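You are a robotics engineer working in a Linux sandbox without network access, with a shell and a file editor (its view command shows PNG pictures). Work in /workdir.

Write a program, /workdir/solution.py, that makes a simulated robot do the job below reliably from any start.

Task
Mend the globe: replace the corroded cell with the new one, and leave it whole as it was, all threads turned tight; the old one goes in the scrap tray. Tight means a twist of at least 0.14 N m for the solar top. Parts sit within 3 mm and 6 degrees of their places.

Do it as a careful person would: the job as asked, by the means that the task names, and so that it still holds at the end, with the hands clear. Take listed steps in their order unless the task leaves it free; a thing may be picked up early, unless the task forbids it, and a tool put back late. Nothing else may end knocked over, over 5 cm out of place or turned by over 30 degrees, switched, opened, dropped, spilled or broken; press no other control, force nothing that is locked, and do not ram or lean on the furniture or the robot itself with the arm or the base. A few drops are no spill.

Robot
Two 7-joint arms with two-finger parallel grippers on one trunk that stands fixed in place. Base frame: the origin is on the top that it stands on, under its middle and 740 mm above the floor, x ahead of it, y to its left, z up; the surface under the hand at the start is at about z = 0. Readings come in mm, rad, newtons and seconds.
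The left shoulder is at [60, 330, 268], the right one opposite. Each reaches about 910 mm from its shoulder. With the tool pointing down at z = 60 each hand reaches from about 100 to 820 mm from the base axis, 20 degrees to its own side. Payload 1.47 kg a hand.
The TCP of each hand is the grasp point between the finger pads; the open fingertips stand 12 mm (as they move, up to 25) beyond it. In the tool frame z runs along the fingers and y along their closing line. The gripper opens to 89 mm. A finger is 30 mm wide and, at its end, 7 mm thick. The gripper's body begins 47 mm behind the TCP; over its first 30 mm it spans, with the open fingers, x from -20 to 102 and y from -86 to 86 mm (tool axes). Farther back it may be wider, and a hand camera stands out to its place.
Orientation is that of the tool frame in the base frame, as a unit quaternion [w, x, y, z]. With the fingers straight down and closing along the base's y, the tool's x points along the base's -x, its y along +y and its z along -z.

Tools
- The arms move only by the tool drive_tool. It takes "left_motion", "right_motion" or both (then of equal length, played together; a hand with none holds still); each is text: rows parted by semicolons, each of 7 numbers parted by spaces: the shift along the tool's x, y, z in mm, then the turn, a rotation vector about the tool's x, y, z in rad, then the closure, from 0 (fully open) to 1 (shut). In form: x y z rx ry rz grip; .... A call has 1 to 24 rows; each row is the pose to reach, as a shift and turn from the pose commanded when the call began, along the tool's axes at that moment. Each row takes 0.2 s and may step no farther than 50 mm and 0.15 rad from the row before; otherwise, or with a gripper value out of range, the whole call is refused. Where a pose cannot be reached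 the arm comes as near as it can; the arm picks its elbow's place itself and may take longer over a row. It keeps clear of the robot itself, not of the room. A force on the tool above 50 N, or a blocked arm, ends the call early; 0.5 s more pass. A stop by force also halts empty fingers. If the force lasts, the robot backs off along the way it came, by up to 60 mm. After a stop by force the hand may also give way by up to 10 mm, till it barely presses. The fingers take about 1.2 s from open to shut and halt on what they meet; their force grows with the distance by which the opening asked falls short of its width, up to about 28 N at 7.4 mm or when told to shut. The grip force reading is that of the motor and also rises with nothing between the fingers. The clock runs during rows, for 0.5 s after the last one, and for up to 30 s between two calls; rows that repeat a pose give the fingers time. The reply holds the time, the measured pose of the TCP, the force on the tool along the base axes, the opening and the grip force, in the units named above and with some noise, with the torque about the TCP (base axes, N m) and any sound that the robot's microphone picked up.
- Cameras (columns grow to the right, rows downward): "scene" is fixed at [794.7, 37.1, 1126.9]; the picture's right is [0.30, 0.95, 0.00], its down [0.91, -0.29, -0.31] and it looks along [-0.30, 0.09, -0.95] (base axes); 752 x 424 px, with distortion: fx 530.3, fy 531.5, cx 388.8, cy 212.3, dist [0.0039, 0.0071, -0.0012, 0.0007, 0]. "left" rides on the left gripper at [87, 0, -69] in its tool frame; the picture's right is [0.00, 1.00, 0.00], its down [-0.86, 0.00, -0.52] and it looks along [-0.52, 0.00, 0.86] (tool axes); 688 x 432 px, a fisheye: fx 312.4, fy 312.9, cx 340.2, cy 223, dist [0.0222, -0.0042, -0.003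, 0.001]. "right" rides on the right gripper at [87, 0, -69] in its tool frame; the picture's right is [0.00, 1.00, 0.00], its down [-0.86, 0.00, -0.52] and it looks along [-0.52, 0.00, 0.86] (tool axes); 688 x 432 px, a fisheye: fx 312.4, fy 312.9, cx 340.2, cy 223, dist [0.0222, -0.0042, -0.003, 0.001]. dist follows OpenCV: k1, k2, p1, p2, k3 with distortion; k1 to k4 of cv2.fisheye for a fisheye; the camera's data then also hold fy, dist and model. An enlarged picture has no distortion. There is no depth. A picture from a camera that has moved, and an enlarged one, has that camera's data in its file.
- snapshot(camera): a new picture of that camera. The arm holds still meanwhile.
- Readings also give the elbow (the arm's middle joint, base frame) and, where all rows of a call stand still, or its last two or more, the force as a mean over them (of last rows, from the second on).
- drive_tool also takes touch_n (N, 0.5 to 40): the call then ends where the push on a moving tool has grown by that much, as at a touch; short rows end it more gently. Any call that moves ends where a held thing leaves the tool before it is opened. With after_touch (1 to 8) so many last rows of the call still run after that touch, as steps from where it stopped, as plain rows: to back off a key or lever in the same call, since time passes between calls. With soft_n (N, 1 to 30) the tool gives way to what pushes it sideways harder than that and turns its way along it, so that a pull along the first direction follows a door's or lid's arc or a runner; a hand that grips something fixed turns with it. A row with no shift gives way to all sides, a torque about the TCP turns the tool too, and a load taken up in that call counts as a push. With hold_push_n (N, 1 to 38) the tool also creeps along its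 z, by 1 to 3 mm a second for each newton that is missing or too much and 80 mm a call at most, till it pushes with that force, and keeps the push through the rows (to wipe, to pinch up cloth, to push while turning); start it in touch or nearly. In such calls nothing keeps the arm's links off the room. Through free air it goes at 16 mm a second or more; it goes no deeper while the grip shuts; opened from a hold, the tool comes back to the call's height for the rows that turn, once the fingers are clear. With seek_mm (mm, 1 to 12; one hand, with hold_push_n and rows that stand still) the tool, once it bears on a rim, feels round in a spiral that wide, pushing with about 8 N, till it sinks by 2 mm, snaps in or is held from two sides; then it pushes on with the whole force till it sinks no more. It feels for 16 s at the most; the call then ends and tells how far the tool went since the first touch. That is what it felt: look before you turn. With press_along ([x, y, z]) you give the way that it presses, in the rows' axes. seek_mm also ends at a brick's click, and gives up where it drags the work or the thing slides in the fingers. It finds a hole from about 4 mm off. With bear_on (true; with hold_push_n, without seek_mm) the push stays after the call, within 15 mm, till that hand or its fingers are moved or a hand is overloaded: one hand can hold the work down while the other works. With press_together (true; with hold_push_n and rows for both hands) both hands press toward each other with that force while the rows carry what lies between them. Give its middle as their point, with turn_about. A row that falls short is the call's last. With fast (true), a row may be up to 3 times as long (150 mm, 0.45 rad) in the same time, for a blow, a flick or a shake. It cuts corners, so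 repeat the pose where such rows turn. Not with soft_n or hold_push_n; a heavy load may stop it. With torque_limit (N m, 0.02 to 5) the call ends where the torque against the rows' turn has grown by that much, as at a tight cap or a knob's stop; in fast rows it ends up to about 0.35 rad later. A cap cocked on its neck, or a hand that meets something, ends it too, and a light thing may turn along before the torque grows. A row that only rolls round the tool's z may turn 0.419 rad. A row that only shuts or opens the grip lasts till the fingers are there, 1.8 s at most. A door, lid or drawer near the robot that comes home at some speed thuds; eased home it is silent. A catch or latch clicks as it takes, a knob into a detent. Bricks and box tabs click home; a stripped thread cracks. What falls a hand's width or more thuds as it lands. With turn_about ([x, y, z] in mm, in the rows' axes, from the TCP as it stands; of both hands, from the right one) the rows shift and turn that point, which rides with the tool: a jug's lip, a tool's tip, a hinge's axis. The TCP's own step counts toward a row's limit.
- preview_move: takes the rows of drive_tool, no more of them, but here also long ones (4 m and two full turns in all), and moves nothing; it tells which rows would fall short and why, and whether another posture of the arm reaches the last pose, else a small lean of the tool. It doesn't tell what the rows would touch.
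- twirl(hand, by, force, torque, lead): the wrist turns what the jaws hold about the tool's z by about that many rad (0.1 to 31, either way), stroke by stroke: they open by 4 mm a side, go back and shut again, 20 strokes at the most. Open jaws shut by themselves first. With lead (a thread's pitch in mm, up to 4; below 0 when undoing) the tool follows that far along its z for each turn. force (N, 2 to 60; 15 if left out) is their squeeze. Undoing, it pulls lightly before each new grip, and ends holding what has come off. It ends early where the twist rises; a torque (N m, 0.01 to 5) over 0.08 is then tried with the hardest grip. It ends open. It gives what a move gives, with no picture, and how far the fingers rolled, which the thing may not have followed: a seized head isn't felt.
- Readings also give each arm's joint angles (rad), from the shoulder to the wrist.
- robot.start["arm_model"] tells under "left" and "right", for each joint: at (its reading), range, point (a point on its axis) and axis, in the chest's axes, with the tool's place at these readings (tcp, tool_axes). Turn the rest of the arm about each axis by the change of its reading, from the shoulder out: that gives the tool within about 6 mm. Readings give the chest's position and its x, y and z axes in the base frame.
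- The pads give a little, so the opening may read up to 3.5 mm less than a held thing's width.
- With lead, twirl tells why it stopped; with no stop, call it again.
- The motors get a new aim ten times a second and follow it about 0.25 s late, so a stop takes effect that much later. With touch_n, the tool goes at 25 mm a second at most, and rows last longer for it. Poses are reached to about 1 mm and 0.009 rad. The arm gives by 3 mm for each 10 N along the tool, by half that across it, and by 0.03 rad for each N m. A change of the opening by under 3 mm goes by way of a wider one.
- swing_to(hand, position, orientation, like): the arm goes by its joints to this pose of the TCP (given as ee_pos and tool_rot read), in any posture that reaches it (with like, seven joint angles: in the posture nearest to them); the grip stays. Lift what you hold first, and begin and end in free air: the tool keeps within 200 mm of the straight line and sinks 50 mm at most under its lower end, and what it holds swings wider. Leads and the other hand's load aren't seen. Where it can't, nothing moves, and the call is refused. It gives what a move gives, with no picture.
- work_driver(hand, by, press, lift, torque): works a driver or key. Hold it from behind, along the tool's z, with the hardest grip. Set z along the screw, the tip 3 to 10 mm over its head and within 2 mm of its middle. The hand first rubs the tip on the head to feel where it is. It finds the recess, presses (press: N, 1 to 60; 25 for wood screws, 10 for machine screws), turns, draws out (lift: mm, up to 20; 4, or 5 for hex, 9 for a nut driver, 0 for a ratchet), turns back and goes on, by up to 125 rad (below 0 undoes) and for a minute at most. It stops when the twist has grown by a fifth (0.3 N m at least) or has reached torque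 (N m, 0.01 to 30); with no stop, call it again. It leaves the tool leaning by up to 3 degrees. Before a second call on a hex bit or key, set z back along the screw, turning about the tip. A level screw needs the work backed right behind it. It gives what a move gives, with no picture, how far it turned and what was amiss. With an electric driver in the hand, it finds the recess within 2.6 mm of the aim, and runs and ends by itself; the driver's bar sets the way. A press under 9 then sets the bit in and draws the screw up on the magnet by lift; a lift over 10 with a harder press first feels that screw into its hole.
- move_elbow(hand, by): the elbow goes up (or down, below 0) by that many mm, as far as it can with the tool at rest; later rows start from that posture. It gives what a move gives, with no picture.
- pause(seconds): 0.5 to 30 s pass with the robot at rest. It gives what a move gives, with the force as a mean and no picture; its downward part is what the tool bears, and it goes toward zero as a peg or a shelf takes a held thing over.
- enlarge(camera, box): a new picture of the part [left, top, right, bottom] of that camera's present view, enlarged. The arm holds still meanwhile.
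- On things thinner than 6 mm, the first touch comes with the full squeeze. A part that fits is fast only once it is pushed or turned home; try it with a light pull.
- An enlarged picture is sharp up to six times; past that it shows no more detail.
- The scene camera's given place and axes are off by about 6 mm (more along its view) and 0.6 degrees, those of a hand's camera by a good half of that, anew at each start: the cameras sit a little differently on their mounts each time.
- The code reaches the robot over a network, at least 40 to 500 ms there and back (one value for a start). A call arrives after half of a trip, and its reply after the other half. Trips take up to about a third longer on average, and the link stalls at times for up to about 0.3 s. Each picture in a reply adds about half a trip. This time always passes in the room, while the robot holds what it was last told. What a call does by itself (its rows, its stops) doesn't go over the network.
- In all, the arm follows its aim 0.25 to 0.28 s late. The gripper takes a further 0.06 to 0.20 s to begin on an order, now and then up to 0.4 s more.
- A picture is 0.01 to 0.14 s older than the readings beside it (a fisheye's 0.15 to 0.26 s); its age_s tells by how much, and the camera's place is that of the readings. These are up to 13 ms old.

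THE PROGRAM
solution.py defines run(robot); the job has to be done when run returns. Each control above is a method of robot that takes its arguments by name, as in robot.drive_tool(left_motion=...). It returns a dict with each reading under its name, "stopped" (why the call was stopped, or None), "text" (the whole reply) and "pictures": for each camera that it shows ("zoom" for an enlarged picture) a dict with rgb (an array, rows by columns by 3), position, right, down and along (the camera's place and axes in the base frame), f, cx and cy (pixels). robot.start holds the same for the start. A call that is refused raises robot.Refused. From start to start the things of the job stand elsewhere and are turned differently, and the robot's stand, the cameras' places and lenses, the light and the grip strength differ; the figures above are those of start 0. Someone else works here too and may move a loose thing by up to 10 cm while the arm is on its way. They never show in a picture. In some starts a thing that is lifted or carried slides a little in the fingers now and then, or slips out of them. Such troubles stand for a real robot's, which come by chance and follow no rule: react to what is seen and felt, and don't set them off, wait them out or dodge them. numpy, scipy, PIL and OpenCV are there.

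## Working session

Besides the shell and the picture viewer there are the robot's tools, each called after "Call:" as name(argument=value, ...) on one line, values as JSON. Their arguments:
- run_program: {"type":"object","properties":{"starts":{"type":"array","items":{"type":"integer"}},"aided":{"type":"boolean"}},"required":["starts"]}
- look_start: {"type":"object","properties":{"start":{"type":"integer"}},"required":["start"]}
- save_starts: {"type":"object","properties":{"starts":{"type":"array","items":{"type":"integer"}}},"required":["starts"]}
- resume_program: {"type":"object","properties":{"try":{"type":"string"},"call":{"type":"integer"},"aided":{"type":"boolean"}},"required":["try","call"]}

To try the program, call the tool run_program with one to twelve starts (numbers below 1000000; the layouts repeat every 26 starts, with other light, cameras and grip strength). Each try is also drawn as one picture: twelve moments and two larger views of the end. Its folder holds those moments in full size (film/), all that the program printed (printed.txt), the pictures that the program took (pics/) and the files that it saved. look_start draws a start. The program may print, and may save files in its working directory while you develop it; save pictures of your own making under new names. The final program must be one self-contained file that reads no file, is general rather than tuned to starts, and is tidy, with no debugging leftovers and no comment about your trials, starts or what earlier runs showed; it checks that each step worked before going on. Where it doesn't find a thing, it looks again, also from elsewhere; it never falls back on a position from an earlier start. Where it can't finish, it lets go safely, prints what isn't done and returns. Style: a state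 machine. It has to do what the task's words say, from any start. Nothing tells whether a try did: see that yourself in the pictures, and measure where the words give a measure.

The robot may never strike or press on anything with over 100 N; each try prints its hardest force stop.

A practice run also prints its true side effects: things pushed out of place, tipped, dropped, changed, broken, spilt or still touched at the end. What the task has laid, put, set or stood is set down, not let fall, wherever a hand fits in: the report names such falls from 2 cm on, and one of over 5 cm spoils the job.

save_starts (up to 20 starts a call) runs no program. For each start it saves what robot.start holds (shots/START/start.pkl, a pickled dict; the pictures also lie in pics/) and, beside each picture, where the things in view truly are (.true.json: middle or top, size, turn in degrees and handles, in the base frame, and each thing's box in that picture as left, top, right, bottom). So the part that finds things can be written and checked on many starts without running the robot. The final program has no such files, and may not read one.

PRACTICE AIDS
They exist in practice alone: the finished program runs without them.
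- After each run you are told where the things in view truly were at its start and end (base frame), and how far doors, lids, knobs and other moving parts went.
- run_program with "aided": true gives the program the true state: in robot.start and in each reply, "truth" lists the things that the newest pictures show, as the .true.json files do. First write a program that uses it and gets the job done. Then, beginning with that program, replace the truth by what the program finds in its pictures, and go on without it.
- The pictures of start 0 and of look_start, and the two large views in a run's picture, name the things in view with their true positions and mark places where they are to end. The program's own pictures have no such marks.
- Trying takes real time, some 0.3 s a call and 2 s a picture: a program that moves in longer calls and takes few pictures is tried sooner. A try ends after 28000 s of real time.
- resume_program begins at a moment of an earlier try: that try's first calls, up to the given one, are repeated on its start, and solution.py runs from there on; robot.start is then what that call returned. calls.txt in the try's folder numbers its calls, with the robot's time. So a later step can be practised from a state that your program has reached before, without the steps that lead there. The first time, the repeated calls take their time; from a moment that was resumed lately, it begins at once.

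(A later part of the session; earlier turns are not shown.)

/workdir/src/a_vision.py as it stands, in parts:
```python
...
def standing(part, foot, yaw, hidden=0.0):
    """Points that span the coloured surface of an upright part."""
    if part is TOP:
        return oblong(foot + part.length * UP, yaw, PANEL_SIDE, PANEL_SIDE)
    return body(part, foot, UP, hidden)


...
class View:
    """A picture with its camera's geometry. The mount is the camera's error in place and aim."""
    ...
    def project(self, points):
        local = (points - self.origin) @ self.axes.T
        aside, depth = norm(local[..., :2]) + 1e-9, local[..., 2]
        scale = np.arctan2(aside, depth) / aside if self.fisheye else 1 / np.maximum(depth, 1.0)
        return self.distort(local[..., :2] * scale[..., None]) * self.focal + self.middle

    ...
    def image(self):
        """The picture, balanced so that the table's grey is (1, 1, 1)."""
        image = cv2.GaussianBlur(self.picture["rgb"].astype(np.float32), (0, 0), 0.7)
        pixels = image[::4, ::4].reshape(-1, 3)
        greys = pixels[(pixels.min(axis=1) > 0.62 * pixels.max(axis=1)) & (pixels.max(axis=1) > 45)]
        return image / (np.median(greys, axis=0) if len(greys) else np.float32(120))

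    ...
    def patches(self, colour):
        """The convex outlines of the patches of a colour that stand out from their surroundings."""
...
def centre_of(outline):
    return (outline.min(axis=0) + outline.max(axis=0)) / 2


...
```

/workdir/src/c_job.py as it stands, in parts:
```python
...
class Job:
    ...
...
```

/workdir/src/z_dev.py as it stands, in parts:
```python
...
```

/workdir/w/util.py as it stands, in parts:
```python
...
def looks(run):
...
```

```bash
            views = next(further, None)
            if views is None:
                raise Trouble(f"the {part.name} is nowhere to be seen")
            self.note_part(part, views or [self.hand.look(), self.link.look("scene")], rejected)

    # ------------------------------------------------------------------------ handling parts

    def close_on(self, part, point):
        """Go straight down to a point and grip the part there."""
        hand = self.hand
        hand.release(part.closure)
        hand.settle(at_height(point, hand.position[2]))
        if hand.lower(hand.position[2] - point[2] - 1, 6, step=5):
            raise Trouble(f"the hand met something on its way down to the {part.name}")
        hand.settle(point)
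        hand.grip(1)
        if not hand.holds(part):
            raise Trouble(f"the fingers missed the {part.name}")

    def lift(self, part):
        self.hand.load = part
        self.bench.parts.pop(part, None)
        self.hand.shift(55 * UP, 8)

    def let_go(self, part):
        self.hand.ease()
        self.hand.release(part.closure)
        self.hand.shift(60 * UP, 15)

    def fetch(self, part, destination):
        """Pick up a loose part with a hand that can bring it to the destination."""
        lie = self.find(part, destination)
        self.close_on(part, lie.middle + (part.hold - part.length / 2) * UP)
        self.lift(part)
        self.pass_on_unless_reaching(destination)

    def set_down(self, place):
        """Stand the held part on a place, by touch."""
        hand, part = self.hand, self.hand.load
        point = place + part.hold * UP
        twist, _ = self.bench.best_twist(hand, point, 89 * (1 - part.closure))
        self.travel(hand.posture_at(point + 40 * UP, twist))
        if not hand.lower(48, 3):
            raise Trouble(f"there is nothing to stand the {part.name} on")
        self.let_go(part)
        self.bench.parts[part] = Lie(place + part.length / 2 * UP, UP)

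    def set_aside(self):
        self.set_down(self.bench.free_spot([self.hand]))

    def take_from_globe(self, part, twist=None):
        hand, globe = self.hand, self.bench.globe
        hand.settle(at_height(globe, 222), twist)
        self.close_on(part, at_height(globe, part.seat + part.hold))

    def insert(self, aim, rest, twist=None):
        """Lower the held part onto the globe until its foot is at the height where it comes to rest."""
        hand, part, bench = self.hand, self.hand.load, self.bench
        aim = aim - bench.globe if norm(aim[:2]) > 20 else aim
        foot = fit_held(hand, self.view_globe(twist))
        heading = hand.posture.azimuth + hand.posture.twist
        point = at_height(bench.globe + aim, rest) - hand.axes @ foot
        twist = hand.posture.twist + wrap(heading - bearing(point - hand.base) - hand.posture.twist)
        hand.settle(point + 55 * UP, twist)
        hand.settle(point + 45 * UP)
        if not hand.lower(52, 3, step=2.5):
            raise Trouble(f"the {part.name} met nothing on the globe")
        if hand.position[2] > point[2] + 6:
            hand.drive([np.zeros(6)] * 4, hold_push_n=6, seek_mm=4)
            hand.ease()
            hand.lower(max(hand.position[2] - point[2], 0) + 5, 3, step=2)
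        if hand.position[2] > point[2] + 20:
            raise Trouble(f"the {part.name} does not go into its place")

    # ------------------------------------------------------------------------ the thread

    def twist_range(self):
        """The widest range of twist in which the hand turns freely on the solar top."""
        hand, runs = self.hand, [[]]
        grasp = at_height(self.bench.globe, TOP.seat + TOP.hold)
        for twist in np.linspace(-TWIST_LIMIT, TWIST_LIMIT, 45):
            if self.bench.room(hand, [hand.posture_at(grasp, twist)], 89, "globe") > 12:
                runs[-1].append(twist)
            else:
                runs.append([])
        widest = max(runs, key=len)
        if len(widest) < 10:
            raise Trouble("there is no room to turn the solar top")
        return widest[0], widest[-1]

    def regrip_top(self, twist):
        hand = self.hand
        hand.ease()
        height = hand.position[2]
        hand.release(0.05)
        while abs(hand.posture.twist - twist) > 0.05:
            hand.roll(np.clip(hand.posture.twist - twist, -2.8, 2.8), 0.4)
        hand.feel()
        self.locate_globe(hand.look())
        hand.settle(at_height(self.bench.globe, height))
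        hand.grip(1)
        if not hand.holds(TOP):
            raise Trouble("the fingers missed the solar top")

    def comes_free(self, part):
        """Pull lightly on the part in the fingers, and lift it if it follows."""
        hand = self.hand
        hand.ease()
        if hand.shift(8 * UP, 0.7, touch_n=3)["stopped"]:
            return False
        self.lift(part)
        return True

    def screw_down(self, free_turn):
        """Turn the top in the fingers until it is tight, briskly for as far as it surely runs free."""
        hand = self.hand
        low, high = self.twist_range()
        hand.load, self.tight = None, False
        torque, turn, hard_turn = 0.0, 0.0, 0.0
        while turn < 20 and not self.tight:
            before = hand.posture.twist
            if before < low + (0.1 if torque > 0.07 else 0.7):
                self.regrip_top(high)
                continue
            if torque > 0.07:
                hand.roll(0.06, 0.03)
                hard_turn += 0.06 * (torque > 0.17)
            else:
                angle = min(before - low - 0.5, 2.8)
                brisk = turn + angle < free_turn
                hand.roll(angle, 0.28 if brisk else 0.12, hold_push_n=5, torque_limit=0.15 if brisk else 0.08)
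            turn += max(before - hand.posture.twist, 0.05)
            torque = hand.feel()[1]
            self.tight = torque > TIGHT or hard_turn > 0.35
        self.let_go(TOP)


def run(robot):
    Job(robot).run()
E
cat > src/z_dev.py <<'E'


# ======================= development footer
import pickle as _pk, time as _tm, traceback as _tb
np.set_printoptions(precision=2, suppress=True, linewidth=200)
_LOG = open('log.txt', 'w', buffering=1); _print = print; _T = {}; _J = []
def log(*a): _print(*a, file=_LOG)
def print(*a): _print(*a); log('PRINT', *a)
def _tr(n):
    t = _T.get(n); return None if t is None else np.array(t.get('centre', t.get('top')), float)
_call = Link.call
def _c(self, tool, **a):
    r = _call(self, tool, **a)
    for t in r.get('truth') or []: _T[t['name']] = t
    x = [l for l in r['text'].split('\n') if not l.startswith(('left_', 'right_', 'time', 'chest', 'left joints', 'right joints', 'head pan')) and 'as much as was asked' not in l and l and l != 'taken' and 'an f, cx' not in l]
    if x or tool not in ('drive_tool', 'snapshot'): log('    >', r.get('time'), tool, str(x)[:260])
    if tool == 'snapshot':
        c = a['camera']; h = [h for h in _J[0].hands if h.name == c]
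        with open('looks.pkl', 'ab') as f: _pk.dump(dict(cam=c, time=self.readings['time'], pic={k: v for k, v in r['pictures'][c].items() if k != 'rgb'}, truth=r.get('truth'), T=_T, mount=h[0].mount if h else np.zeros(6), load=h[0].load.name if h and h[0].load else None, who=[f.name for f in _tb.extract_stack() if f.filename == _tb.extract_stack()[-1].filename and f.name[0] != '_'], now={k: v for k, v in self.readings.items() if k not in ('pictures', 'truth', 'arm_model')}), f)
    return r
Link.call = _c
def _st(h): return f"t={h.link.readings['time']} {h.name[0]} p={h.position.round(1)} b={h.posture.twist:.2f} F={h.reading('force')} Mz={h.reading('torque')[2]} w={h.reading('grip_width')} ez={h.reading('elbow')[2]:.0f}"
def _wrapm(cls, n, post=None):
    f = getattr(cls, n)
    def _g(self, *a, **k):
        r = f(self, *a, **k); h = self if cls is Hand else self.hand
        log(f'[{n}]', *[x.name if hasattr(x, 'name') else x for x in a], '->', r, _st(h) if h else '', post(self, a, r) if post else ''); return r
    setattr(cls, n, _g)
def _err(n, p):
    t = _tr(n); return '' if t is None or p is None else f'ERR {n} {np.array(p) - t[:len(p)]}'
_wrapm(Job, 'survey', lambda s, a, r: f"{_err('globe lantern', s.bench.globe[:2])} leaf={s.bench.leaflet} boxes={ {b.name: p for b, p in s.bench.boxes.items()} } parts={ {b.name: p.middle for b, p in s.bench.parts.items()} }")
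_wrapm(Job, 'inspect', lambda s, a, r: f"{_err('globe lantern', s.bench.globe[:2])} crown={s.crown and s.crown.name} {s.crown and s.crown_foot - at_height(s.bench.globe, s.crown.seat)}")
_wrapm(Job, 'calibrate', lambda s, a, r: f"mount={s.hand.mount[:3]} {np.degrees(s.hand.mount[3:])}")
_wrapm(Job, 'examine', lambda s, a, r: _err(a[0].name, r and r.middle))
for _n in ('close_on', 'insert', 'set_down', 'regrip_top', 'comes_free', 'screw_down', 'recover'): _wrapm(Job, _n)
for _n in ('lower', 'feel'): _wrapm(Hand, _n)
_fh = fit_held
def fit_held(hand, view):
    r = _fh(hand, view); t = _tr(hand.load.name)
    log('   held', hand.load.name, r, '' if t is None else f"true {hand.axes.T @ (t - hand.load.length / 2 * UP - hand.position)} tilt {_T[hand.load.name]['tilt']}"); return r
_fo = fit_outline
def fit_outline(s, *a):
    r = _fo(s, *a)
    if len(s) > 1: log('   fit', r[0], round(r[1], 2))
    return r
def run(robot):
    job = Job(robot); _J.append(job)
    for t in robot.start.get('truth') or []: _T[t['name']] = t
    try: job.run()
    except Exception: log(_tb.format_exc()); raise
    log('END', job.link.readings['time'], 'cpu', _tm.process_time())
E
cat > w/build.sh <<'E'
cd /workdir; if [ "$1" = final ]; then cat src/a_vision.py src/b_motion.py src/c_job.py > solution.py; else cat src/a_vision.py src/b_motion.py src/c_job.py src/z_dev.py $2 > solution.py; fi; python -m py_compile solution.py && wc -l solution.py
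E
sh w/build.sh dev
```

```text
1329 solution.py
```

Call:
run_program(starts=[17], aided=true)

```text
start 17: the program ran to its end; ended at 4561 s after 3597 calls; force stops 0; side effects: none; picture: runs/014_start17/film.png
truly, at the start (base frame, mm): globe lantern middle [267.0, -1.0, 72.0], turned 68.0 degrees; new cell middle [441.0, 143.0, 33.0], turned 131.0 degrees; solar top middle [267.0, -1.0, 156.0], turned 68.0 degrees; scrap tray top [99.0, -114.0, 4.0], turned 34.0 degrees; cell board middle [398.0, 162.0, 12.0], turned 44.0 degrees; globe lantern leaflet middle [369.0, 409.0, 133.0], turned 38.0 degrees; scrap tray middle [99.0, -114.0, 14.0], turned 34.0 degrees
truly, at the end (base frame, mm): globe lantern middle [470.0, -16.0, 72.0], turned -166.0 degrees; solar top middle [470.0, -16.0, 156.0], turned 88.0 degrees; corroded cell middle [97.0, -116.0, 29.0], turned 92.0 degrees; scrap tray top [99.0, -114.0, 4.0], turned 34.0 degrees; cell board middle [398.0, 162.0, 12.0], turned 44.0 degrees
tighten_top: the globe is not where it was
tighten_top: the globe is not where it was
tighten_top: the globe is not where it was
tighten_top: the globe is not where it was
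tighten_top: the globe is not where it was
tighten_top: the globe is not where it was
Not finished: the solar top is not screwed tight
```

```bash
cd /workdir && cut -c1-250 runs/014_start17/log.txt | head -110
```

```text
[survey] -> inspect  ERR globe lantern [-3.04 -3.79] leaf=[423.   328.4    0.65] boxes={'scrap tray': array([  91.28, -101.19,    0.61]), 'cell board': array([396.  , 166.12,   2.34])} parts={'new cell': array([438.89, 138.57,  25.  ])}
[calibrate] -> None t=39.0 l p=[289.   -2.7 252.2] b=-1.97 F=[ 0.1  0.1 -0.2] Mz=0.02 w=88.7 ez=566 mount=[ 1.3   1.59 -1.17] [ 0.44 -0.25  0.04]
[inspect] -> take_off_top t=43.6 l p=[248.7  22.1 249.7] b=-0.00 F=[0.1 0.1 0.1] Mz=0.03 w=88.7 ez=557 ERR globe lantern [-0.25 -1.12] crown=solar top [ -3.72   6.3  -14.6 ]
[lower] 59.19999999999999 6 -> False t=58.8 l p=[266.7  -3.  163.8] b=-2.20 F=[-0.6  0.   0.1] Mz=0.02 w=88.7 ez=566 
[close_on] solar top [266.75  -2.12 162.  ] -> None t=65.4 l p=[267.1  -1.2 162. ] b=-2.21 F=[0.4 4.4 1.9] Mz=-0.05 w=57.5 ez=567 
[feel] -> (array([-3.7,  3.2,  3.2]), np.float64(-0.01)) t=73.5 l p=[265.7  -2.3 163.9] b=2.20 F=[-3.7  3.2  3.2] Mz=-0.01 w=57.5 ez=562 
[feel] -> (array([-0.3, -0.3,  0.3]), np.float64(-0.01)) t=80.8 l p=[266.3  -2.6 163.3] b=-2.19 F=[-0.3 -0.3  0.3] Mz=-0.01 w=84.9 ez=566 
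[regrip_top] -2.2 -> None t=85.5 l p=[264.6  -2.6 164.4] b=-2.20 F=[ 0.6 -0.5  1.4] Mz=0.01 w=56.9 ez=566 
[feel] -> (array([-1.6,  3.9,  7.7]), np.float64(-0.01)) t=93.6 l p=[266.1  -1.6 166.8] b=2.20 F=[-1.6  3.9  7.7] Mz=-0.01 w=56.9 ez=565 
[feel] -> (array([ 0.3,  0.1, -1.2]), np.float64(0.0)) t=101.0 l p=[264.9  -1.4 165.6] b=-2.20 F=[ 0.3  0.1 -1.2] Mz=0.0 w=83.9 ez=565 
[regrip_top] -2.2 -> None t=107.6 l p=[263.8  -2.6 166.3] b=-2.19 F=[ 0.2 -0.1 -0.5] Mz=0.0 w=57.2 ez=567 
[feel] -> (array([2.6, 3.6, 4.4]), np.float64(0.02)) t=115.7 l p=[265.9  -1.4 166.7] b=2.20 F=[2.6 3.6 4.4] Mz=0.02 w=57.2 ez=563 
[comes_free] solar top -> False t=118.8 l p=[265.6  -1.6 168.7] b=2.20 F=[2.4 2.2 0.6] Mz=0.0 w=57.2 ez=563 
[feel] -> (array([ 5.8,  0.5, -0.4]), np.float64(0.03)) t=120.3 l p=[265.3  -1.5 168.7] b=2.20 F=[ 5.8  0.5 -0.4] Mz=0.03 w=57.2 ez=562 
[feel] -> (array([ 0.2, -0.5,  0.1]), np.float64(-0.02)) t=127.9 l p=[265.3  -2.2 168.8] b=-2.20 F=[ 0.2 -0.5  0.1] Mz=-0.02 w=84.4 ez=566 
[regrip_top] -2.2 -> None t=132.7 l p=[264.8  -2.8 168.8] b=-2.20 F=[ 0.9 -0.7 -0.7] Mz=0.05 w=57.6 ez=566 
[feel] -> (array([0.8, 3.9, 4.7]), np.float64(0.0)) t=140.8 l p=[265.7  -2.  169. ] b=2.20 F=[0.8 3.9 4.7] Mz=0.0 w=57.6 ez=562 
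[comes_free] solar top -> False t=143.1 l p=[265.3  -1.5 170. ] b=2.20 F=[ 4.1 -0.2  0.7] Mz=0.02 w=57.6 ez=564 
[feel] -> (array([ 2.8, -0.2,  0.7]), np.float64(-0.02)) t=144.6 l p=[265.3  -1.5 170. ] b=2.20 F=[ 2.8 -0.2  0.7] Mz=-0.02 w=57.6 ez=564 
[feel] -> (array([ 0.1, -0.3, -0.8]), np.float64(-0.01)) t=152.2 l p=[264.7  -2.3 169.3] b=-2.20 F=[ 0.1 -0.3 -0.8] Mz=-0.01 w=84.3 ez=565 
[regrip_top] -2.2 -> None t=158.5 l p=[265.6  -2.8 169. ] b=-2.20 F=[-0.3 -0.5  0.1] Mz=-0.01 w=57.9 ez=568 
[feel] -> (array([0.7, 0.9, 4. ]), np.float64(0.0)) t=166.6 l p=[265.7  -2.7 168.9] b=2.21 F=[0.7 0.9 4. ] Mz=0.0 w=57.9 ez=561 
[comes_free] solar top -> True t=172.6 l p=[264.8  -2.6 232.3] b=2.21 F=[-0.5  0.4  0.4] Mz=0.0 w=57.9 ez=558 
[lower] 48 3 -> True t=180.3 l p=[460.4 -49.6  30.4] b=2.08 F=[-0.2 -0.6  0.2] Mz=0.01 w=57.9 ez=485 
[feel] -> (array([ 0.4, -0.6, -0.1]), np.float64(0.01)) t=181.8 l p=[460.4 -49.6  30.4] b=2.08 F=[ 0.4 -0.6 -0.1] Mz=0.01 w=57.9 ez=485 
[set_down] [460. -50.   0.] -> None t=185.6 l p=[461.  -50.9  90.2] b=2.08 F=[-0.2 -0.1 -1. ] Mz=0.03 w=88.7 ez=505 
[inspect] -> pull_off_cap t=189.7 l p=[247.9 -27.2 250.4] b=2.08 F=[0.1 0.  0.9] Mz=-0.04 w=88.7 ez=563 ERR globe lantern [ 0.21 -0.91] crown=contact cap [ 0.02 -0.04  2.43]
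[lower] 50.30000000000001 6 -> False t=200.9 l p=[265.7  -5.2 172.3] b=2.08 F=[ 0.5 -1.   1. ] Mz=0.03 w=62.0 ez=563 
[close_on] contact cap [265.21  -3.91 171.  ] -> None t=206.7 l p=[264.5  -4.4 170.9] b=2.08 F=[-1.3  1.4  0.2] Mz=0.02 w=33.8 ez=560 
    > 209.4 drive_tool ['heard: pop']
[feel] -> (array([ 0.7, -0.5, -0.8]), np.float64(-0.01)) t=210.8 l p=[265.3  -4.1 180.9] b=2.08 F=[ 0.7 -0.5 -0.8] Mz=-0.01 w=33.8 ez=563 
[lower] 48 3 -> True t=221.9 l p=[560.7  79.7  26.8] b=1.71 F=[-0.8 -0.2  0.6] Mz=-0.01 w=33.8 ez=482 
[feel] -> (array([ 1.4, -0.4, -0.1]), np.float64(-0.02)) t=223.4 l p=[560.8  79.7  26.8] b=1.71 F=[ 1.4 -0.4 -0.1] Mz=-0.02 w=33.8 ez=482 
[set_down] [560.  80.   0.] -> None t=227.0 l p=[560.2  80.   86.3] b=1.71 F=[-0.2  0.6  0.2] Mz=0.01 w=62.5 ez=504 
[inspect] -> scrap_old_cell t=232.1 l p=[241.  -22.4 252.6] b=1.59 F=[-0.4 -0.1  0.1] Mz=0.01 w=62.5 ez=562 ERR globe lantern [ 0.3  -0.46] crown=corroded cell [ 0.22 -0.09  0.78]
[calibrate] -> None t=261.7 r p=[254.4  13.5 250. ] b=-1.98 F=[ 0.1 -0.5 -0.2] Mz=-0.05 w=88.4 ez=551 mount=[1.73 0.1  4.51] [ 0.03 -0.24  0.54]
[lower] 50.0 6 -> False t=278.9 r p=[266.6  -1.5 172.1] b=0.01 F=[0.  0.1 0.5] Mz=0.03 w=44.2 ez=564 
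[close_on] corroded cell [266.29  -1.47 171.  ] -> None t=282.7 r p=[266.6  -1.4 171. ] b=0.01 F=[1.  0.2 0.5] Mz=0.0 w=17.7 ez=564 
    > 290.7 move_elbow ['right hand out of reach, approached as far as the arm can: row 1']
[lower] 48 3 -> True t=297.5 r p=[  98.4 -113.7   61. ] b=-0.00 F=[-0.8  0.1  0.6] Mz=0.0 w=17.7 ez=541 
[feel] -> (array([ 0.1, -0.1,  0.8]), np.float64(0.03)) t=298.9 r p=[  97.5 -114.3   61. ] b=-0.01 F=[ 0.1 -0.1  0.8] Mz=0.03 w=17.7 ez=538 
[set_down] [  98.66 -114.78    4.  ] -> None t=302.6 r p=[  98.7 -115.4  121.3] b=-0.00 F=[-0.3 -0.1  1. ] Mz=0.02 w=44.4 ez=502 
[inspect] -> put_in_new_cell t=306.6 r p=[249.2 -24.5 248.4] b=-0.01 F=[ 0.2  0.1 -0.5] Mz=-0.02 w=44.4 ez=558 ERR globe lantern [1.71 1.14] crown=None None
    > 313.4 move_elbow ['right hand out of reach, approached as far as the arm can: row 1']
   fit [439.33 142.97   5.56   2.57] 0.91
[examine] new cell [438.89 138.57  25.  ] -> Lie(middle=array([439.33, 142.97,  30.56]), axis=array([0., 0., 1.])) t=323.5 l p=[435.4 142.2 113.8] b=-0.12 F=[ 0.   0.3 -0.1] Mz=-0.01 w=88.5 ez=562 ERR new cell [-1.67 -0.03 -2.44]
[lower] 50.43635127549936 6 -> False t=330.5 l p=[439.2 142.8  62.1] b=-0.12 F=[ 0.4  0.  -0.3] Mz=0.02 w=44.4 ez=551 
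[close_on] new cell [439.33 142.97  62.56] -> None t=336.3 l p=[439.1 142.8  62.9] b=-0.13 F=[-0.1 -0.4 -0.4] Mz=-0.02 w=17.9 ez=550 
   held new cell [-2.58  0.   59.04] true [ 1.2 -0.6 54.8] tilt 0
[lower] 52 3 -> True t=353.6 l p=[267.   -6.2 199. ] b=0.01 F=[ 0.  -0.2 -0.2] Mz=0.0 w=17.9 ez=562 
    > 361.1 drive_tool ['the left tool went since the first touch: [-2.1, 3.8, -29.5]', 'stopped in row 4 (left hand): it sank and bears again, or is held from two sides; the commanded pose is now the measured one']
[feel] -> (array([ 0.6, -0.3,  0.2]), np.float64(-0.03)) t=362.6 l p=[265.   -2.1 169.4] b=0.01 F=[ 0.6 -0.3  0.2] Mz=-0.03 w=17.9 ez=564 
[lower] 5 3 -> True t=364.6 l p=[264.9  -2.1 169.4] b=0.01 F=[-0.8  0.7  1. ] Mz=-0.03 w=17.9 ez=564 
[insert] [266.71  -1.86   0.  ] 114.0 -> None t=364.6 l p=[264.9  -2.1 169.4] b=0.01 F=[-0.8  0.7  1. ] Mz=-0.03 w=17.9 ez=564 
[feel] -> (array([-0.5, -0.1,  0.2]), np.float64(0.0)) t=366.1 l p=[265.   -2.1 169.4] b=0.01 F=[-0.5 -0.1  0.2] Mz=0.0 w=17.9 ez=564 
[inspect] -> press_on_cap t=371.2 l p=[249.3  22.5 248.8] b=0.00 F=[-0.1 -0.1 -0.8] Mz=-0.03 w=44.3 ez=558 ERR globe lantern [-0.27 -0.12] crown=new cell [ 0.17 -0.45 -0.08]
   fit [560.92  80.64   2.09   2.9 ] 0.43
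[examine] contact cap [560.  80.  13.] -> Lie(middle=array([560.92,  80.64,  15.09]), axis=array([0., 0., 1.])) t=381.6 l p=[560.   82.   81.8] b=0.00 F=[-0.1  0.  -0.1] Mz=0.01 w=89.0 ez=505 ERR contact cap [-1.08 -0.36  2.09]
[lower] 52.00812928309453 6 -> False t=388.5 l p=[562.2  81.   29.9] b=-0.01 F=[ 0.2 -0.5 -0.3] Mz=0.01 w=62.8 ez=489 
[close_on] contact cap [560.92  80.64  29.09] -> None t=394.4 l p=[561.3  80.9  29.7] b=-0.01 F=[ 0.4 -0.1  0.1] Mz=-0.02 w=33.7 ez=486 
   held contact cap [ 0.  0. 27.] true [ 0.41 -0.04 29.5 ] tilt 0
[lower] 52 3 -> True t=410.6 l p=[264.5  -4.6 192. ] b=0.00 F=[-0.1  0.6  0.5] Mz=-0.02 w=33.7 ez=564 
    > 415.5 drive_tool ['the left tool went since the first touch: [0.5, 1.9, -16.7]', 'stopped in row 4 (left hand): it sank and bears again, or is held from two sides; the commanded pose is now the measured one']
[feel] -> (array([-0.3,  0. ,  1. ]), np.float64(0.01)) t=416.9 l p=[265.5  -3.  175. ] b=-0.00 F=[-0.3  0.   1. ] Mz=0.01 w=33.7 ez=567 
[lower] 8.000054026689185 3 -> True t=418.9 l p=[265.6  -3.  175. ] b=-0.00 F=[-0.2 -0.2  1. ] Mz=0.01 w=33.7 ez=563 
[insert] [  0.17  -0.45 113.92] 145.0 -> None t=418.9 l p=[265.6  -3.  175. ] b=-0.00 F=[-0.2 -0.2  1. ] Mz=0.01 w=33.7 ez=563 
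    > 421.3 drive_tool ['heard: snap']
[feel] -> (array([-1.6,  1.1,  0.5]), np.float64(0.04)) t=422.8 l p=[265.5  -2.5 173.9] b=-0.00 F=[-1.6  1.1  0.5] Mz=0.04 w=33.7 ez=563 
[inspect] -> put_on_top t=427.9 l p=[249.1  22.8 249.1] b=-0.00 F=[-0.6  0.2  0.1] Mz=-0.05 w=61.9 ez=558 ERR globe lantern [-0.23  0.11] crown=contact cap [ 0.03 -0.08  3.15]
   fit [456.74 -46.41  -3.79   2.85] 2.21
   fit [457.44 -46.66  -3.04   2.84] 2.19
   fit [457.46 -46.55  -3.83   2.84] 2.0
[examine] solar top [460. -50.  22.] -> Lie(middle=array([457.46, -46.55,  18.17]), axis=array([0., 0., 1.])) t=452.9 l p=[459.  -48.4  82.9] b=-0.01 F=[-0.1 -0.2  0.7] Mz=-0.02 w=89.0 ez=509 ERR solar top [-2.54  2.45 -3.83]
[lower] 58.02778730955768 6 -> False t=458.2 l p=[457.4 -47.2  24.9] b=-0.00 F=[ 0.3  0.3 -0.5] Mz=0.0 w=89.0 ez=491 
[close_on] solar top [457.46 -46.55  24.17] -> None t=464.5 l p=[457.6 -46.3  24.3] b=-0.00 F=[ 0.1 -0.4 -0.5] Mz=-0.02 w=58.1 ez=490 
   held solar top [ 0.  0. 28.] true [ 3.54 -0.26 24.3 ] tilt 0
[lower] 52 3 -> True t=485.2 l p=[266.3  -3.8 168.2] b=2.13 F=[-0.9 -0.3  0. ] Mz=0.0 w=58.1 ez=564 
[insert] [264.77  -2.89   0.  ] 138.5 2.2 -> None t=485.2 l p=[266.3  -3.8 168.2] b=2.13 F=[-0.9 -0.3  0. ] Mz=0.0 w=58.1 ez=564 
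[feel] -> (array([ 0.2, -1.9,  4.3]), np.float64(0.03)) t=489.5 l p=[266.5  -4.6 168. ] b=-0.67 F=[ 0.2 -1.9  4.3] Mz=0.03 w=58.1 ez=568 
[feel] -> (array([-2.1,  1.2,  4.5]), np.float64(0.03)) t=492.4 l p=[265.6  -4.2 168. ] b=-1.70 F=[-2.1  1.2  4.5] Mz=0.03 w=58.1 ez=565 
[feel] -> (array([-1.9,  0.5,  4.3]), np.float64(0.0)) t=493.9 l p=[265.7  -4.2 168. ] b=-1.70 F=[-1.9  0.5  4.3] Mz=0.0 w=58.1 ez=565 
[feel] -> (array([ 0.1, -0.3,  0.7]), np.float64(-0.03)) t=501.0 l p=[265.8  -2.6 166.5] b=2.20 F=[ 0.1 -0.3  0.7] Mz=-0.03 w=84.5 ez=562 
[regrip_top] 2.2 -> None t=507.9 l p=[265.2  -3.8 168.3] b=2.20 F=[-2.   2.7  1.6] Mz=0.01 w=57.4 ez=565 
[feel] -> (array([-1.5,  4.4,  2.8]), np.float64(0.0)) t=512.0 l p=[265.8  -2.1 167. ] b=-0.60 F=[-1.5  4.4  2.8] Mz=0.0 w=57.4 ez=566 
[feel] -> (array([-0.3,  4.3,  2.9]), np.float64(0.01)) t=516.1 l p=[266.9  -2.9 166.6] b=-1.70 F=[-0.3  4.3  2.9] Mz=0.01 w=57.4 ez=568 
[feel] -> (array([0.3, 5.1, 3.5]), np.float64(0.04)) t=517.6 l p=[266.8  -2.9 166.6] b=-1.70 F=[0.3 5.1 3.5] Mz=0.04 w=57.4 ez=568 
[feel] -> (array([ 0. , -0.3,  0.9]), np.float64(-0.02)) t=525.0 l p=[265.5  -3.3 165.8] b=2.19 F=[ 0.  -0.3  0.9] Mz=-0.02 w=84.4 ez=567 
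[regrip_top] 2.2 -> None t=531.8 l p=[265.6  -4.2 167. ] b=2.19 F=[-2.1 -0.7  2.1] Mz=-0.01 w=57.2 ez=566 
[feel] -> (array([-1.4,  5.7,  3.8]), np.float64(-0.02)) t=538.8 l p=[266.7  -2.2 165.7] b=-0.61 F=[-1.4  5.7  3.8] Mz=-0.02 w=57.2 ez=565 
[feel] -> (array([1.9, 5.2, 4.8]), np.float64(0.02)) t=542.9 l p=[267.4  -2.3 164.9] b=-1.70 F=[1.9 5.2 4.8] Mz=0.02 w=57.2 ez=565 
[feel] -> (array([1.4, 4.3, 4. ]), np.float64(-0.01)) t=544.4 l p=[267.4  -2.4 164.9] b=-1.70 F=[1.4 4.3 4. ] Mz=-0.01 w=57.2 ez=565 
[feel] -> (array([-0.2,  0.8,  0. ]), np.float64(0.02)) t=551.5 l p=[266.5  -3.3 164.2] b=2.20 F=[-0.2  0.8  0. ] Mz=0.02 w=84.5 ez=566 
[regrip_top] 2.2 -> None t=556.3 l p=[266.5  -2.4 165. ] b=2.20 F=[-0.1  0.9  0.3] Mz=-0.01 w=56.6 ez=565 
    > 559.6 drive_tool ['stopped in row 13 (left hand): the torque grew by the amount asked; the commanded pose is now the measured one']
[feel] -> (array([ 0.4, -0.2, -0.6]), np.float64(-0.05)) t=561.1 l p=[266.9  -2.9 164.4] b=0.84 F=[ 0.4 -0.2 -0.6] Mz=-0.05 w=56.6 ez=566 
    > 562.1 drive_tool ['stopped in row 2 (left hand): the torque grew by the amount asked; the commanded pose is now the measured one']
[feel] -> (array([1.1, 0.2, 0.3]), np.float64(-0.08)) t=563.5 l p=[266.9  -2.9 164.4] b=0.82 F=[1.1 0.2 0.3] Mz=-0.08 w=56.6 ez=562 
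    > 564.5 drive_tool ['stopped in row 2 (left hand): the torque grew by the amount asked; the commanded pose is now the measured one']
[feel] -> (array([-1.3,  1.6,  1.5]), np.float64(-0.06)) t=566.0 l p=[266.9  -2.9 164.4] b=0.80 F=[-1.3  1.6  1.5] Mz=-0.06 w=56.6 ez=562 
    > 566.9 drive_tool ['stopped in row 2 (left hand): the torque grew by the amount asked; the commanded pose is now the measured one']
[feel] -> (array([ 0.2, -0.5,  0.1]), np.float64(-0.13)) t=568.4 l p=[266.9  -2.9 164.4] b=0.78 F=[ 0.2 -0.5  0.1] Mz=-0.13 w=56.6 ez=562 
    > 569.4 drive_tool ['stopped in row 2 (left hand): the torque grew by the amount asked; the commanded pose is now the measured one']
[feel] -> (array([ 0.2, -0.3,  0.4]), np.float64(-0.06)) t=570.9 l p=[266.9  -2.9 164.4] b=0.75 F=[ 0.2 -0.3  0.4] Mz=-0.06 w=56.6 ez=567 
    > 571.9 drive_tool ['stopped in row 2 (left hand): the torque grew by the amount asked; the commanded pose is now the measured one']
[feel] -> (array([0.3, 0. , 0.8]), np.float64(-0.13)) t=573.4 l p=[266.9  -2.9 164.3] b=0.72 F=[0.3 0.  0.8] Mz=-0.13 w=56.6 ez=567 
    > 574.3 drive_tool ['stopped in row 2 (left hand): the torque grew by the amount asked; the commanded pose is now the measured one']
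[feel] -> (array([-0.8,  0.3, -0.1]), np.float64(-0.13)) t=575.8 l p=[266.9  -2.9 164.3] b=0.71 F=[-0.8  0.3 -0.1] Mz=-0.13 w=56.6 ez=567 
    > 576.8 drive_tool ['stopped in row 2 (left hand): the torque grew by the amount asked; the commanded pose is now the measured one']
[feel] -> (array([-0.6, -0.3,  0.2]), np.float64(-0.12)) t=578.3 l p=[266.9  -3.  164.3] b=0.68 F=[-0.6 -0.3  0.2] Mz=-0.12 w=56.6 ez=567 
    > 579.2 drive_tool ['stopped in row 2 (left hand): the torque grew by the amount asked; the commanded pose is now the measured one']
```

```bash
cd /workdir && cut -c1-200 runs/014_start17/log.txt | sed -n 110,260p | grep -v '>.*torque grew' | awk '{print}' | sed 's/.*t=/t=/' | awk 'NR%3==1' | head -30; grep -n "set solar top" -A4 runs/012_start[0-9]*/log.txt | grep '\[(' | cut -c1-260; grep -h "picked solar" runs/012_start[0-9]*/log.txt | awk '{print $5}' | tr '\n' ' '
```

```text
t=580.7 l p=[266.9  -3.  164.2] b=0.67 F=[ 0.2 -0.7 -0.2] Mz=-0.19 w=56.6 ez=567 
t=588.0 l p=[266.9  -3.  164.2] b=0.62 F=[0.5 0.7 0.4] Mz=-0.17 w=56.6 ez=567 
t=595.3 l p=[267.4  -3.1 164.2] b=0.58 F=[1.4 0.4 0. ] Mz=-0.17 w=56.6 ez=567 
t=602.6 l p=[267.8  -3.2 164.3] b=0.53 F=[ 2.3 -0.2 -0.3] Mz=-0.2 w=56.6 ez=567 
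t=609.9 l p=[267.9  -3.3 164.3] b=0.49 F=[ 0.6 -0.8  0.7] Mz=-0.18 w=56.6 ez=567 
t=617.3 l p=[268.3  -3.4 164.2] b=0.45 F=[0.9 0.3 0.3] Mz=-0.17 w=56.6 ez=567 
t=624.8 l p=[268.5  -3.8 164.4] b=0.40 F=[-0.2 -1.   0.8] Mz=-0.17 w=56.6 ez=567 
t=632.0 l p=[269.2  -3.8 164. ] b=0.36 F=[ 0.   0.1 -0.4] Mz=-0.14 w=56.6 ez=567 
t=639.4 l p=[269.7  -4.  164.1] b=0.29 F=[0.5 1.2 0. ] Mz=-0.22 w=56.6 ez=567 
t=646.7 l p=[269.9  -4.1 164. ] b=0.25 F=[ 1.3 -0.6 -0.1] Mz=-0.15 w=56.6 ez=567 
t=654.0 l p=[270.5  -4.1 163.9] b=0.20 F=[-0.7  0.1  0.1] Mz=-0.22 w=56.6 ez=567 
t=661.4 l p=[271.   -4.2 163.9] b=0.16 F=[0.8 0.  0.4] Mz=-0.14 w=56.6 ez=567 
t=668.7 l p=[271.1  -4.1 164. ] b=0.12 F=[ 0.5  0.7 -0.6] Mz=-0.21 w=56.6 ez=567 
t=676.0 l p=[271.5  -4.1 164. ] b=0.07 F=[1.9 0.6 0.2] Mz=-0.15 w=56.6 ez=567 
t=683.2 l p=[272.   -4.2 163.6] b=0.03 F=[2.5 1.2 0.3] Mz=-0.17 w=56.6 ez=565 
t=690.5 l p=[272.4  -4.4 163.5] b=-0.01 F=[ 0.4 -0.8  0.7] Mz=-0.03 w=56.6 ez=565 
t=697.8 l p=[272.8  -4.6 163.8] b=-0.06 F=[ 1.  -0.4 -0.1] Mz=-0.22 w=56.6 ez=565 
t=705.1 l p=[273.1  -4.6 163.7] b=-0.13 F=[1.  0.1 0.5] Mz=-0.18 w=56.6 ez=565 
t=712.5 l p=[274.1  -4.6 163.8] b=-0.19 F=[3.6 0.6 0.2] Mz=-0.19 w=56.6 ez=564 
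t=719.8 l p=[274.4  -4.5 163.6] b=-0.25 F=[1.8 1.4 0.3] Mz=-0.13 w=56.6 ez=564 
t=727.1 l p=[274.4  -4.5 163.5] b=-0.30 F=[-0.2 -0.2  0. ] Mz=-0.18 w=56.6 ez=564 
t=734.4 l p=[275.5  -4.6 163.5] b=-0.33 F=[1.8 1.6 0.8] Mz=-0.1 w=56.6 ez=564 
t=741.7 l p=[275.7  -4.7 163.8] b=-0.39 F=[-0.6 -1.1 -0.2] Mz=-0.22 w=56.6 ez=564 
t=748.9 l p=[275.9  -4.7 163.7] b=-0.41 F=[ 1.  -0.1  0.3] Mz=-0.16 w=56.6 ez=566 
t=756.3 l p=[276.2  -4.7 163.7] b=-0.48 F=[ 0.8 -0.1  0.6] Mz=-0.16 w=56.6 ez=566 
runs/012_start1/log.txt-42-[(-1.48, 0.02), (-1.56, 0.02), (-1.64, 0.0), (-1.72, 0.01), (-1.8, 0.05), (-1.88, 0.09), (-1.96, 0.11), (-2.03, 0.17), (-2.11, 0.2), (-2.19, 0.27)]
runs/012_start10/log.txt-42-[(-1.48, 0.04), (-1.55, 0.03), (-1.63, 0.07), (-1.72, 0.02), (-1.8, 0.09), (-1.87, 0.14), (-1.95, 0.12), (-2.03, 0.16), (-2.11, 0.23), (-2.19, 0.26)]
runs/012_start11/log.txt-42-[(-1.48, 0.03), (-1.57, 0.03), (-1.64, 0.02), (-1.72, 0.04), (-1.81, 0.05), (-1.88, 0.11), (-1.96, 0.14), (-2.04, 0.17), (-2.12, 0.24), (-2.19, 0.22), (-2.26, 0.64)]
runs/012_start12/log.txt-42-[(-1.48, 0.01), (-1.56, 0.04), (-1.63, 0.03), (-1.72, 0.04), (-1.79, 0.07), (-1.87, 0.07), (-1.95, 0.09), (-2.02, 0.16), (-2.11, 0.17), (-2.18, 0.24), (-2.26, 0.22), (-2.34, 0.26)]
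runs/012_start2/log.txt-41-[(-1.48, 0.04), (-1.56, 0.08), (-1.65, 0.05), (-1.73, 0.03), (-1.8, 0.05), (-1.88, 0.09), (-1.96, 0.16), (-2.03, 0.2), (-2.12, 0.25)]
runs/012_start3/log.txt-51-[(-1.48, 0.03), (-1.56, 0.03), (-1.64, 0.04), (-1.71, 0.05), (-1.8, 0.03), (-1.88, 0.05), (-1.96, 0.03), (-2.03, 0.03), (-2.12, 0.03), (-2.2, 0.09), (-2.27, 0.13), (-2.35, 0.17), (-2.43, 0.28)]
runs/012_start4/log.txt-42-[(-1.48, 0.03), (-1.56, 0.06), (-1.64, 0.0), (-1.72, 0.0), (-1.8, 0.02), (-1.88, 0.0), (-1.96, 0.03), (-2.04, 0.02), (-2.12, 0.03), (-2.2, 0.01), (-2.28, 0.05), (-2.36, 0.04), (-2.44, 0.02), (-2.52, 0.04), (-2.59, 0.05), (-2.68, 0.04
runs/012_start5/log.txt-42-[(-1.48, -0.01), (-1.56, 0.03), (-1.64, 0.0), (-1.72, 0.01), (-1.8, 0.07), (-1.88, 0.12), (-1.96, 0.16), (-2.04, 0.16), (-2.12, 0.11), (-2.19, 0.23), (-2.27, 0.21), (-2.34, 0.51)]
runs/012_start7/log.txt-42-[(-1.48, 0.04), (-1.56, -0.01), (-1.64, 0.06), (-1.72, 0.03), (-1.8, 0.04), (-1.88, 0.13), (-1.95, 0.19), (-2.03, 0.2), (-2.11, 0.23), (-2.19, 0.26)]
runs/012_start8/log.txt-42-[(-1.47, -0.02), (-1.56, -0.01), (-1.64, 0.01), (-1.72, 0.03), (-1.8, 0.02), (-1.88, 0.02), (-1.96, 0.0), (-2.04, 0.03), (-2.12, 0.05), (-2.2, 0.03), (-2.28, 0.02), (-2.36, -0.03), (-2.44, 0.04), (-2.52, 0.02), (-2.6, 0.03), (-2.68, 
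runs/012_start9/log.txt-42-[(-1.48, 0.03), (-1.56, 0.0), (-1.64, 0.09), (-1.72, 0.03), (-1.79, 0.08), (-1.87, 0.08), (-1.95, 0.16), (-2.03, 0.21), (-2.11, 0.19), (-2.19, 0.22), (-2.27, 0.48)]
r r r r r r r r r r r r r r r r l l l l l r r 
```

```bash
cd /workdir && cat > w/dv.py <<'E'
import sys; sys.path.insert(0,'/workdir/w')
from util import *
import types
V=types.ModuleType('V'); exec(''.join(open('/workdir/src/'+f).read() for f in ('a_vision.py','b_motion.py','c_job.py')),V.__dict__)
np.set_printoptions(precision=2,suppress=True,linewidth=200)
def tc(l,n):
    t=l['T'].get(n); return None if t is None else np.array(t.get('centre',t.get('top')),float)
def crop(v,c,colour,pts=None,half=70,k=3,txt='',gain=1.0):
    x,y=int(c[0])-half,int(c[1])-half
    M=np.float32([[k,0,-x*k+(k-1)/2],[0,k,-y*k+(k-1)/2]])
    im=cv2.warpAffine(np.clip(v.image[:,:,::-1]*gain,0,2)**.7*150,M,(2*half*k,)*2,flags=cv2.INTER_CUBIC).clip(0,255).astype(np.uint8)
    T=lambda p:((np.array(p)-[x,y])*k+(k-1)/2).round().astype(np.int32)
    if colour:
        for o in v.patches(colour): cv2.polylines(im,[T(o)],True,(0,255,255),1)
    if pts is not None: cv2.polylines(im,[cv2.convexHull(T(v.project(pts)))],True,(255,0,255),1)
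    cv2.putText(im,txt,(3,14),0,.45,(255,255,0)); return im
def sheet(ims,cols,out='/tmp/m1.png'):
    ims=list(ims)
    while len(ims)%cols: ims.append(ims[0]*0)
    cv2.imwrite(out,np.vstack([np.hstack(ims[i:i+cols]) for i in range(0,len(ims),cols)]))
E
python - <<'E'
import sys; sys.path.insert(0,'w')
from dv import *
L=looks('runs/014_start17')[:48]; ims=[]
P={p.name:p for p in (V.TOP,V.CAP,V.NEW_CELL,V.OLD_CELL)}
for i,l in enumerate(L):
    print(i,l['cam'],l['time'],l['who'][2:-1],l['load'])
def show(i,n,hid=0):
    l=L[i]; v=V.View(l['pic'],l['mount']); p=P[n]; c=tc(l,n); pts=V.standing(p,c-p.length/2*V.UP,np.radians(l['T'][n]['yaw']),hid)
    ims.append(crop(v,V.centre_of(v.project(pts)),p.colour,pts,txt=f'{i} {n}'))
for i,l in enumerate(L):
    w=l['who']
    if 'inspect' in w and 'calibrate' not in w and len(ims)<1: show(i,'solar top')
    if 'insert' in w: show(i,l['load'])
    if 'examine' in w and len(ims)<11: show(i,'new cell' if 'put_in_new_cell' in w else 'contact cap' if 'press_on_cap' in w else 'solar top')
sheet(ims[:12],4)
E
```

```text
0 scene 11.3 ['survey'] None
1 left 11.3 ['survey', 'look'] None
2 right 11.3 ['survey', 'look'] None
3 left 19.9 ['inspect', 'take_hand', 'calibrate', 'look'] None
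4 left 25.4 ['inspect', 'take_hand', 'calibrate', 'look'] None
5 left 29.4 ['inspect', 'take_hand', 'calibrate', 'look'] None
6 left 34.7 ['inspect', 'take_hand', 'calibrate', 'look'] None
7 left 39.0 ['inspect', 'take_hand', 'calibrate', 'look'] None
8 left 43.6 ['inspect', 'view_globe', 'look'] None
9 left 80.8 ['take_off_top', 'regrip_top', 'look'] None
10 left 101.0 ['take_off_top', 'regrip_top', 'look'] None
11 left 127.9 ['take_off_top', 'regrip_top', 'look'] None
12 left 152.2 ['take_off_top', 'regrip_top', 'look'] None
13 left 189.7 ['inspect', 'view_globe', 'look'] None
14 left 232.1 ['inspect', 'view_globe', 'look'] None
15 right 242.2 ['scrap_old_cell', 'take_hand', 'calibrate', 'look'] None
16 right 248.0 ['scrap_old_cell', 'take_hand', 'calibrate', 'look'] None
17 right 251.8 ['scrap_old_cell', 'take_hand', 'calibrate', 'look'] None
18 right 257.1 ['scrap_old_cell', 'take_hand', 'calibrate', 'look'] None
19 right 261.7 ['scrap_old_cell', 'take_hand', 'calibrate', 'look'] None
20 right 266.4 ['scrap_old_cell', 'view_globe', 'look'] None
21 right 290.7 ['scrap_old_cell', 'look'] corroded cell
22 right 302.6 ['scrap_old_cell', 'look'] None
23 right 306.6 ['inspect', 'view_globe', 'look'] None
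24 left 319.6 ['put_in_new_cell', 'fetch', 'find', 'examine', 'look'] None
25 left 323.5 ['put_in_new_cell', 'fetch', 'find', 'examine', 'look'] None
26 left 342.9 ['put_in_new_cell', 'insert', 'view_globe', 'look'] new cell
27 left 371.2 ['inspect', 'view_globe', 'look'] None
28 left 377.8 ['press_on_cap', 'fetch', 'find', 'examine', 'look'] None
29 left 381.6 ['press_on_cap', 'fetch', 'find', 'examine', 'look'] None
30 left 401.5 ['press_on_cap', 'insert', 'view_globe', 'look'] contact cap
31 left 427.9 ['inspect', 'view_globe', 'look'] None
32 left 433.6 ['put_on_top', 'fetch', 'find', 'examine', 'look'] None
33 left 437.6 ['put_on_top', 'fetch', 'find', 'examine', 'look'] None
34 left 441.3 ['put_on_top', 'fetch', 'find', 'examine', 'look'] None
35 left 445.2 ['put_on_top', 'fetch', 'find', 'examine', 'look'] None
36 left 449.0 ['put_on_top', 'fetch', 'find', 'examine', 'look'] None
37 left 452.9 ['put_on_top', 'fetch', 'find', 'examine', 'look'] None
38 left 472.6 ['put_on_top', 'insert', 'view_globe', 'look'] solar top
39 left 501.0 ['put_on_top', 'screw_down', 'regrip_top', 'look'] None
40 left 525.0 ['put_on_top', 'screw_down', 'regrip_top', 'look'] None
41 left 551.5 ['put_on_top', 'screw_down', 'regrip_top', 'look'] None
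42 left 911.7 ['inspect', 'view_globe', 'look'] None
43 left 1492.3 ['tighten_top', 'screw_down', 'regrip_top', 'look'] None
44 left 1498.8 ['inspect', 'view_globe', 'look'] None
45 left 2134.2 ['tighten_top', 'screw_down', 'regrip_top', 'look'] None
46 left 2140.6 ['inspect', 'view_globe', 'look'] None
47 left 2754.9 ['tighten_top', 'screw_down', 'regrip_top', 'look'] None
```

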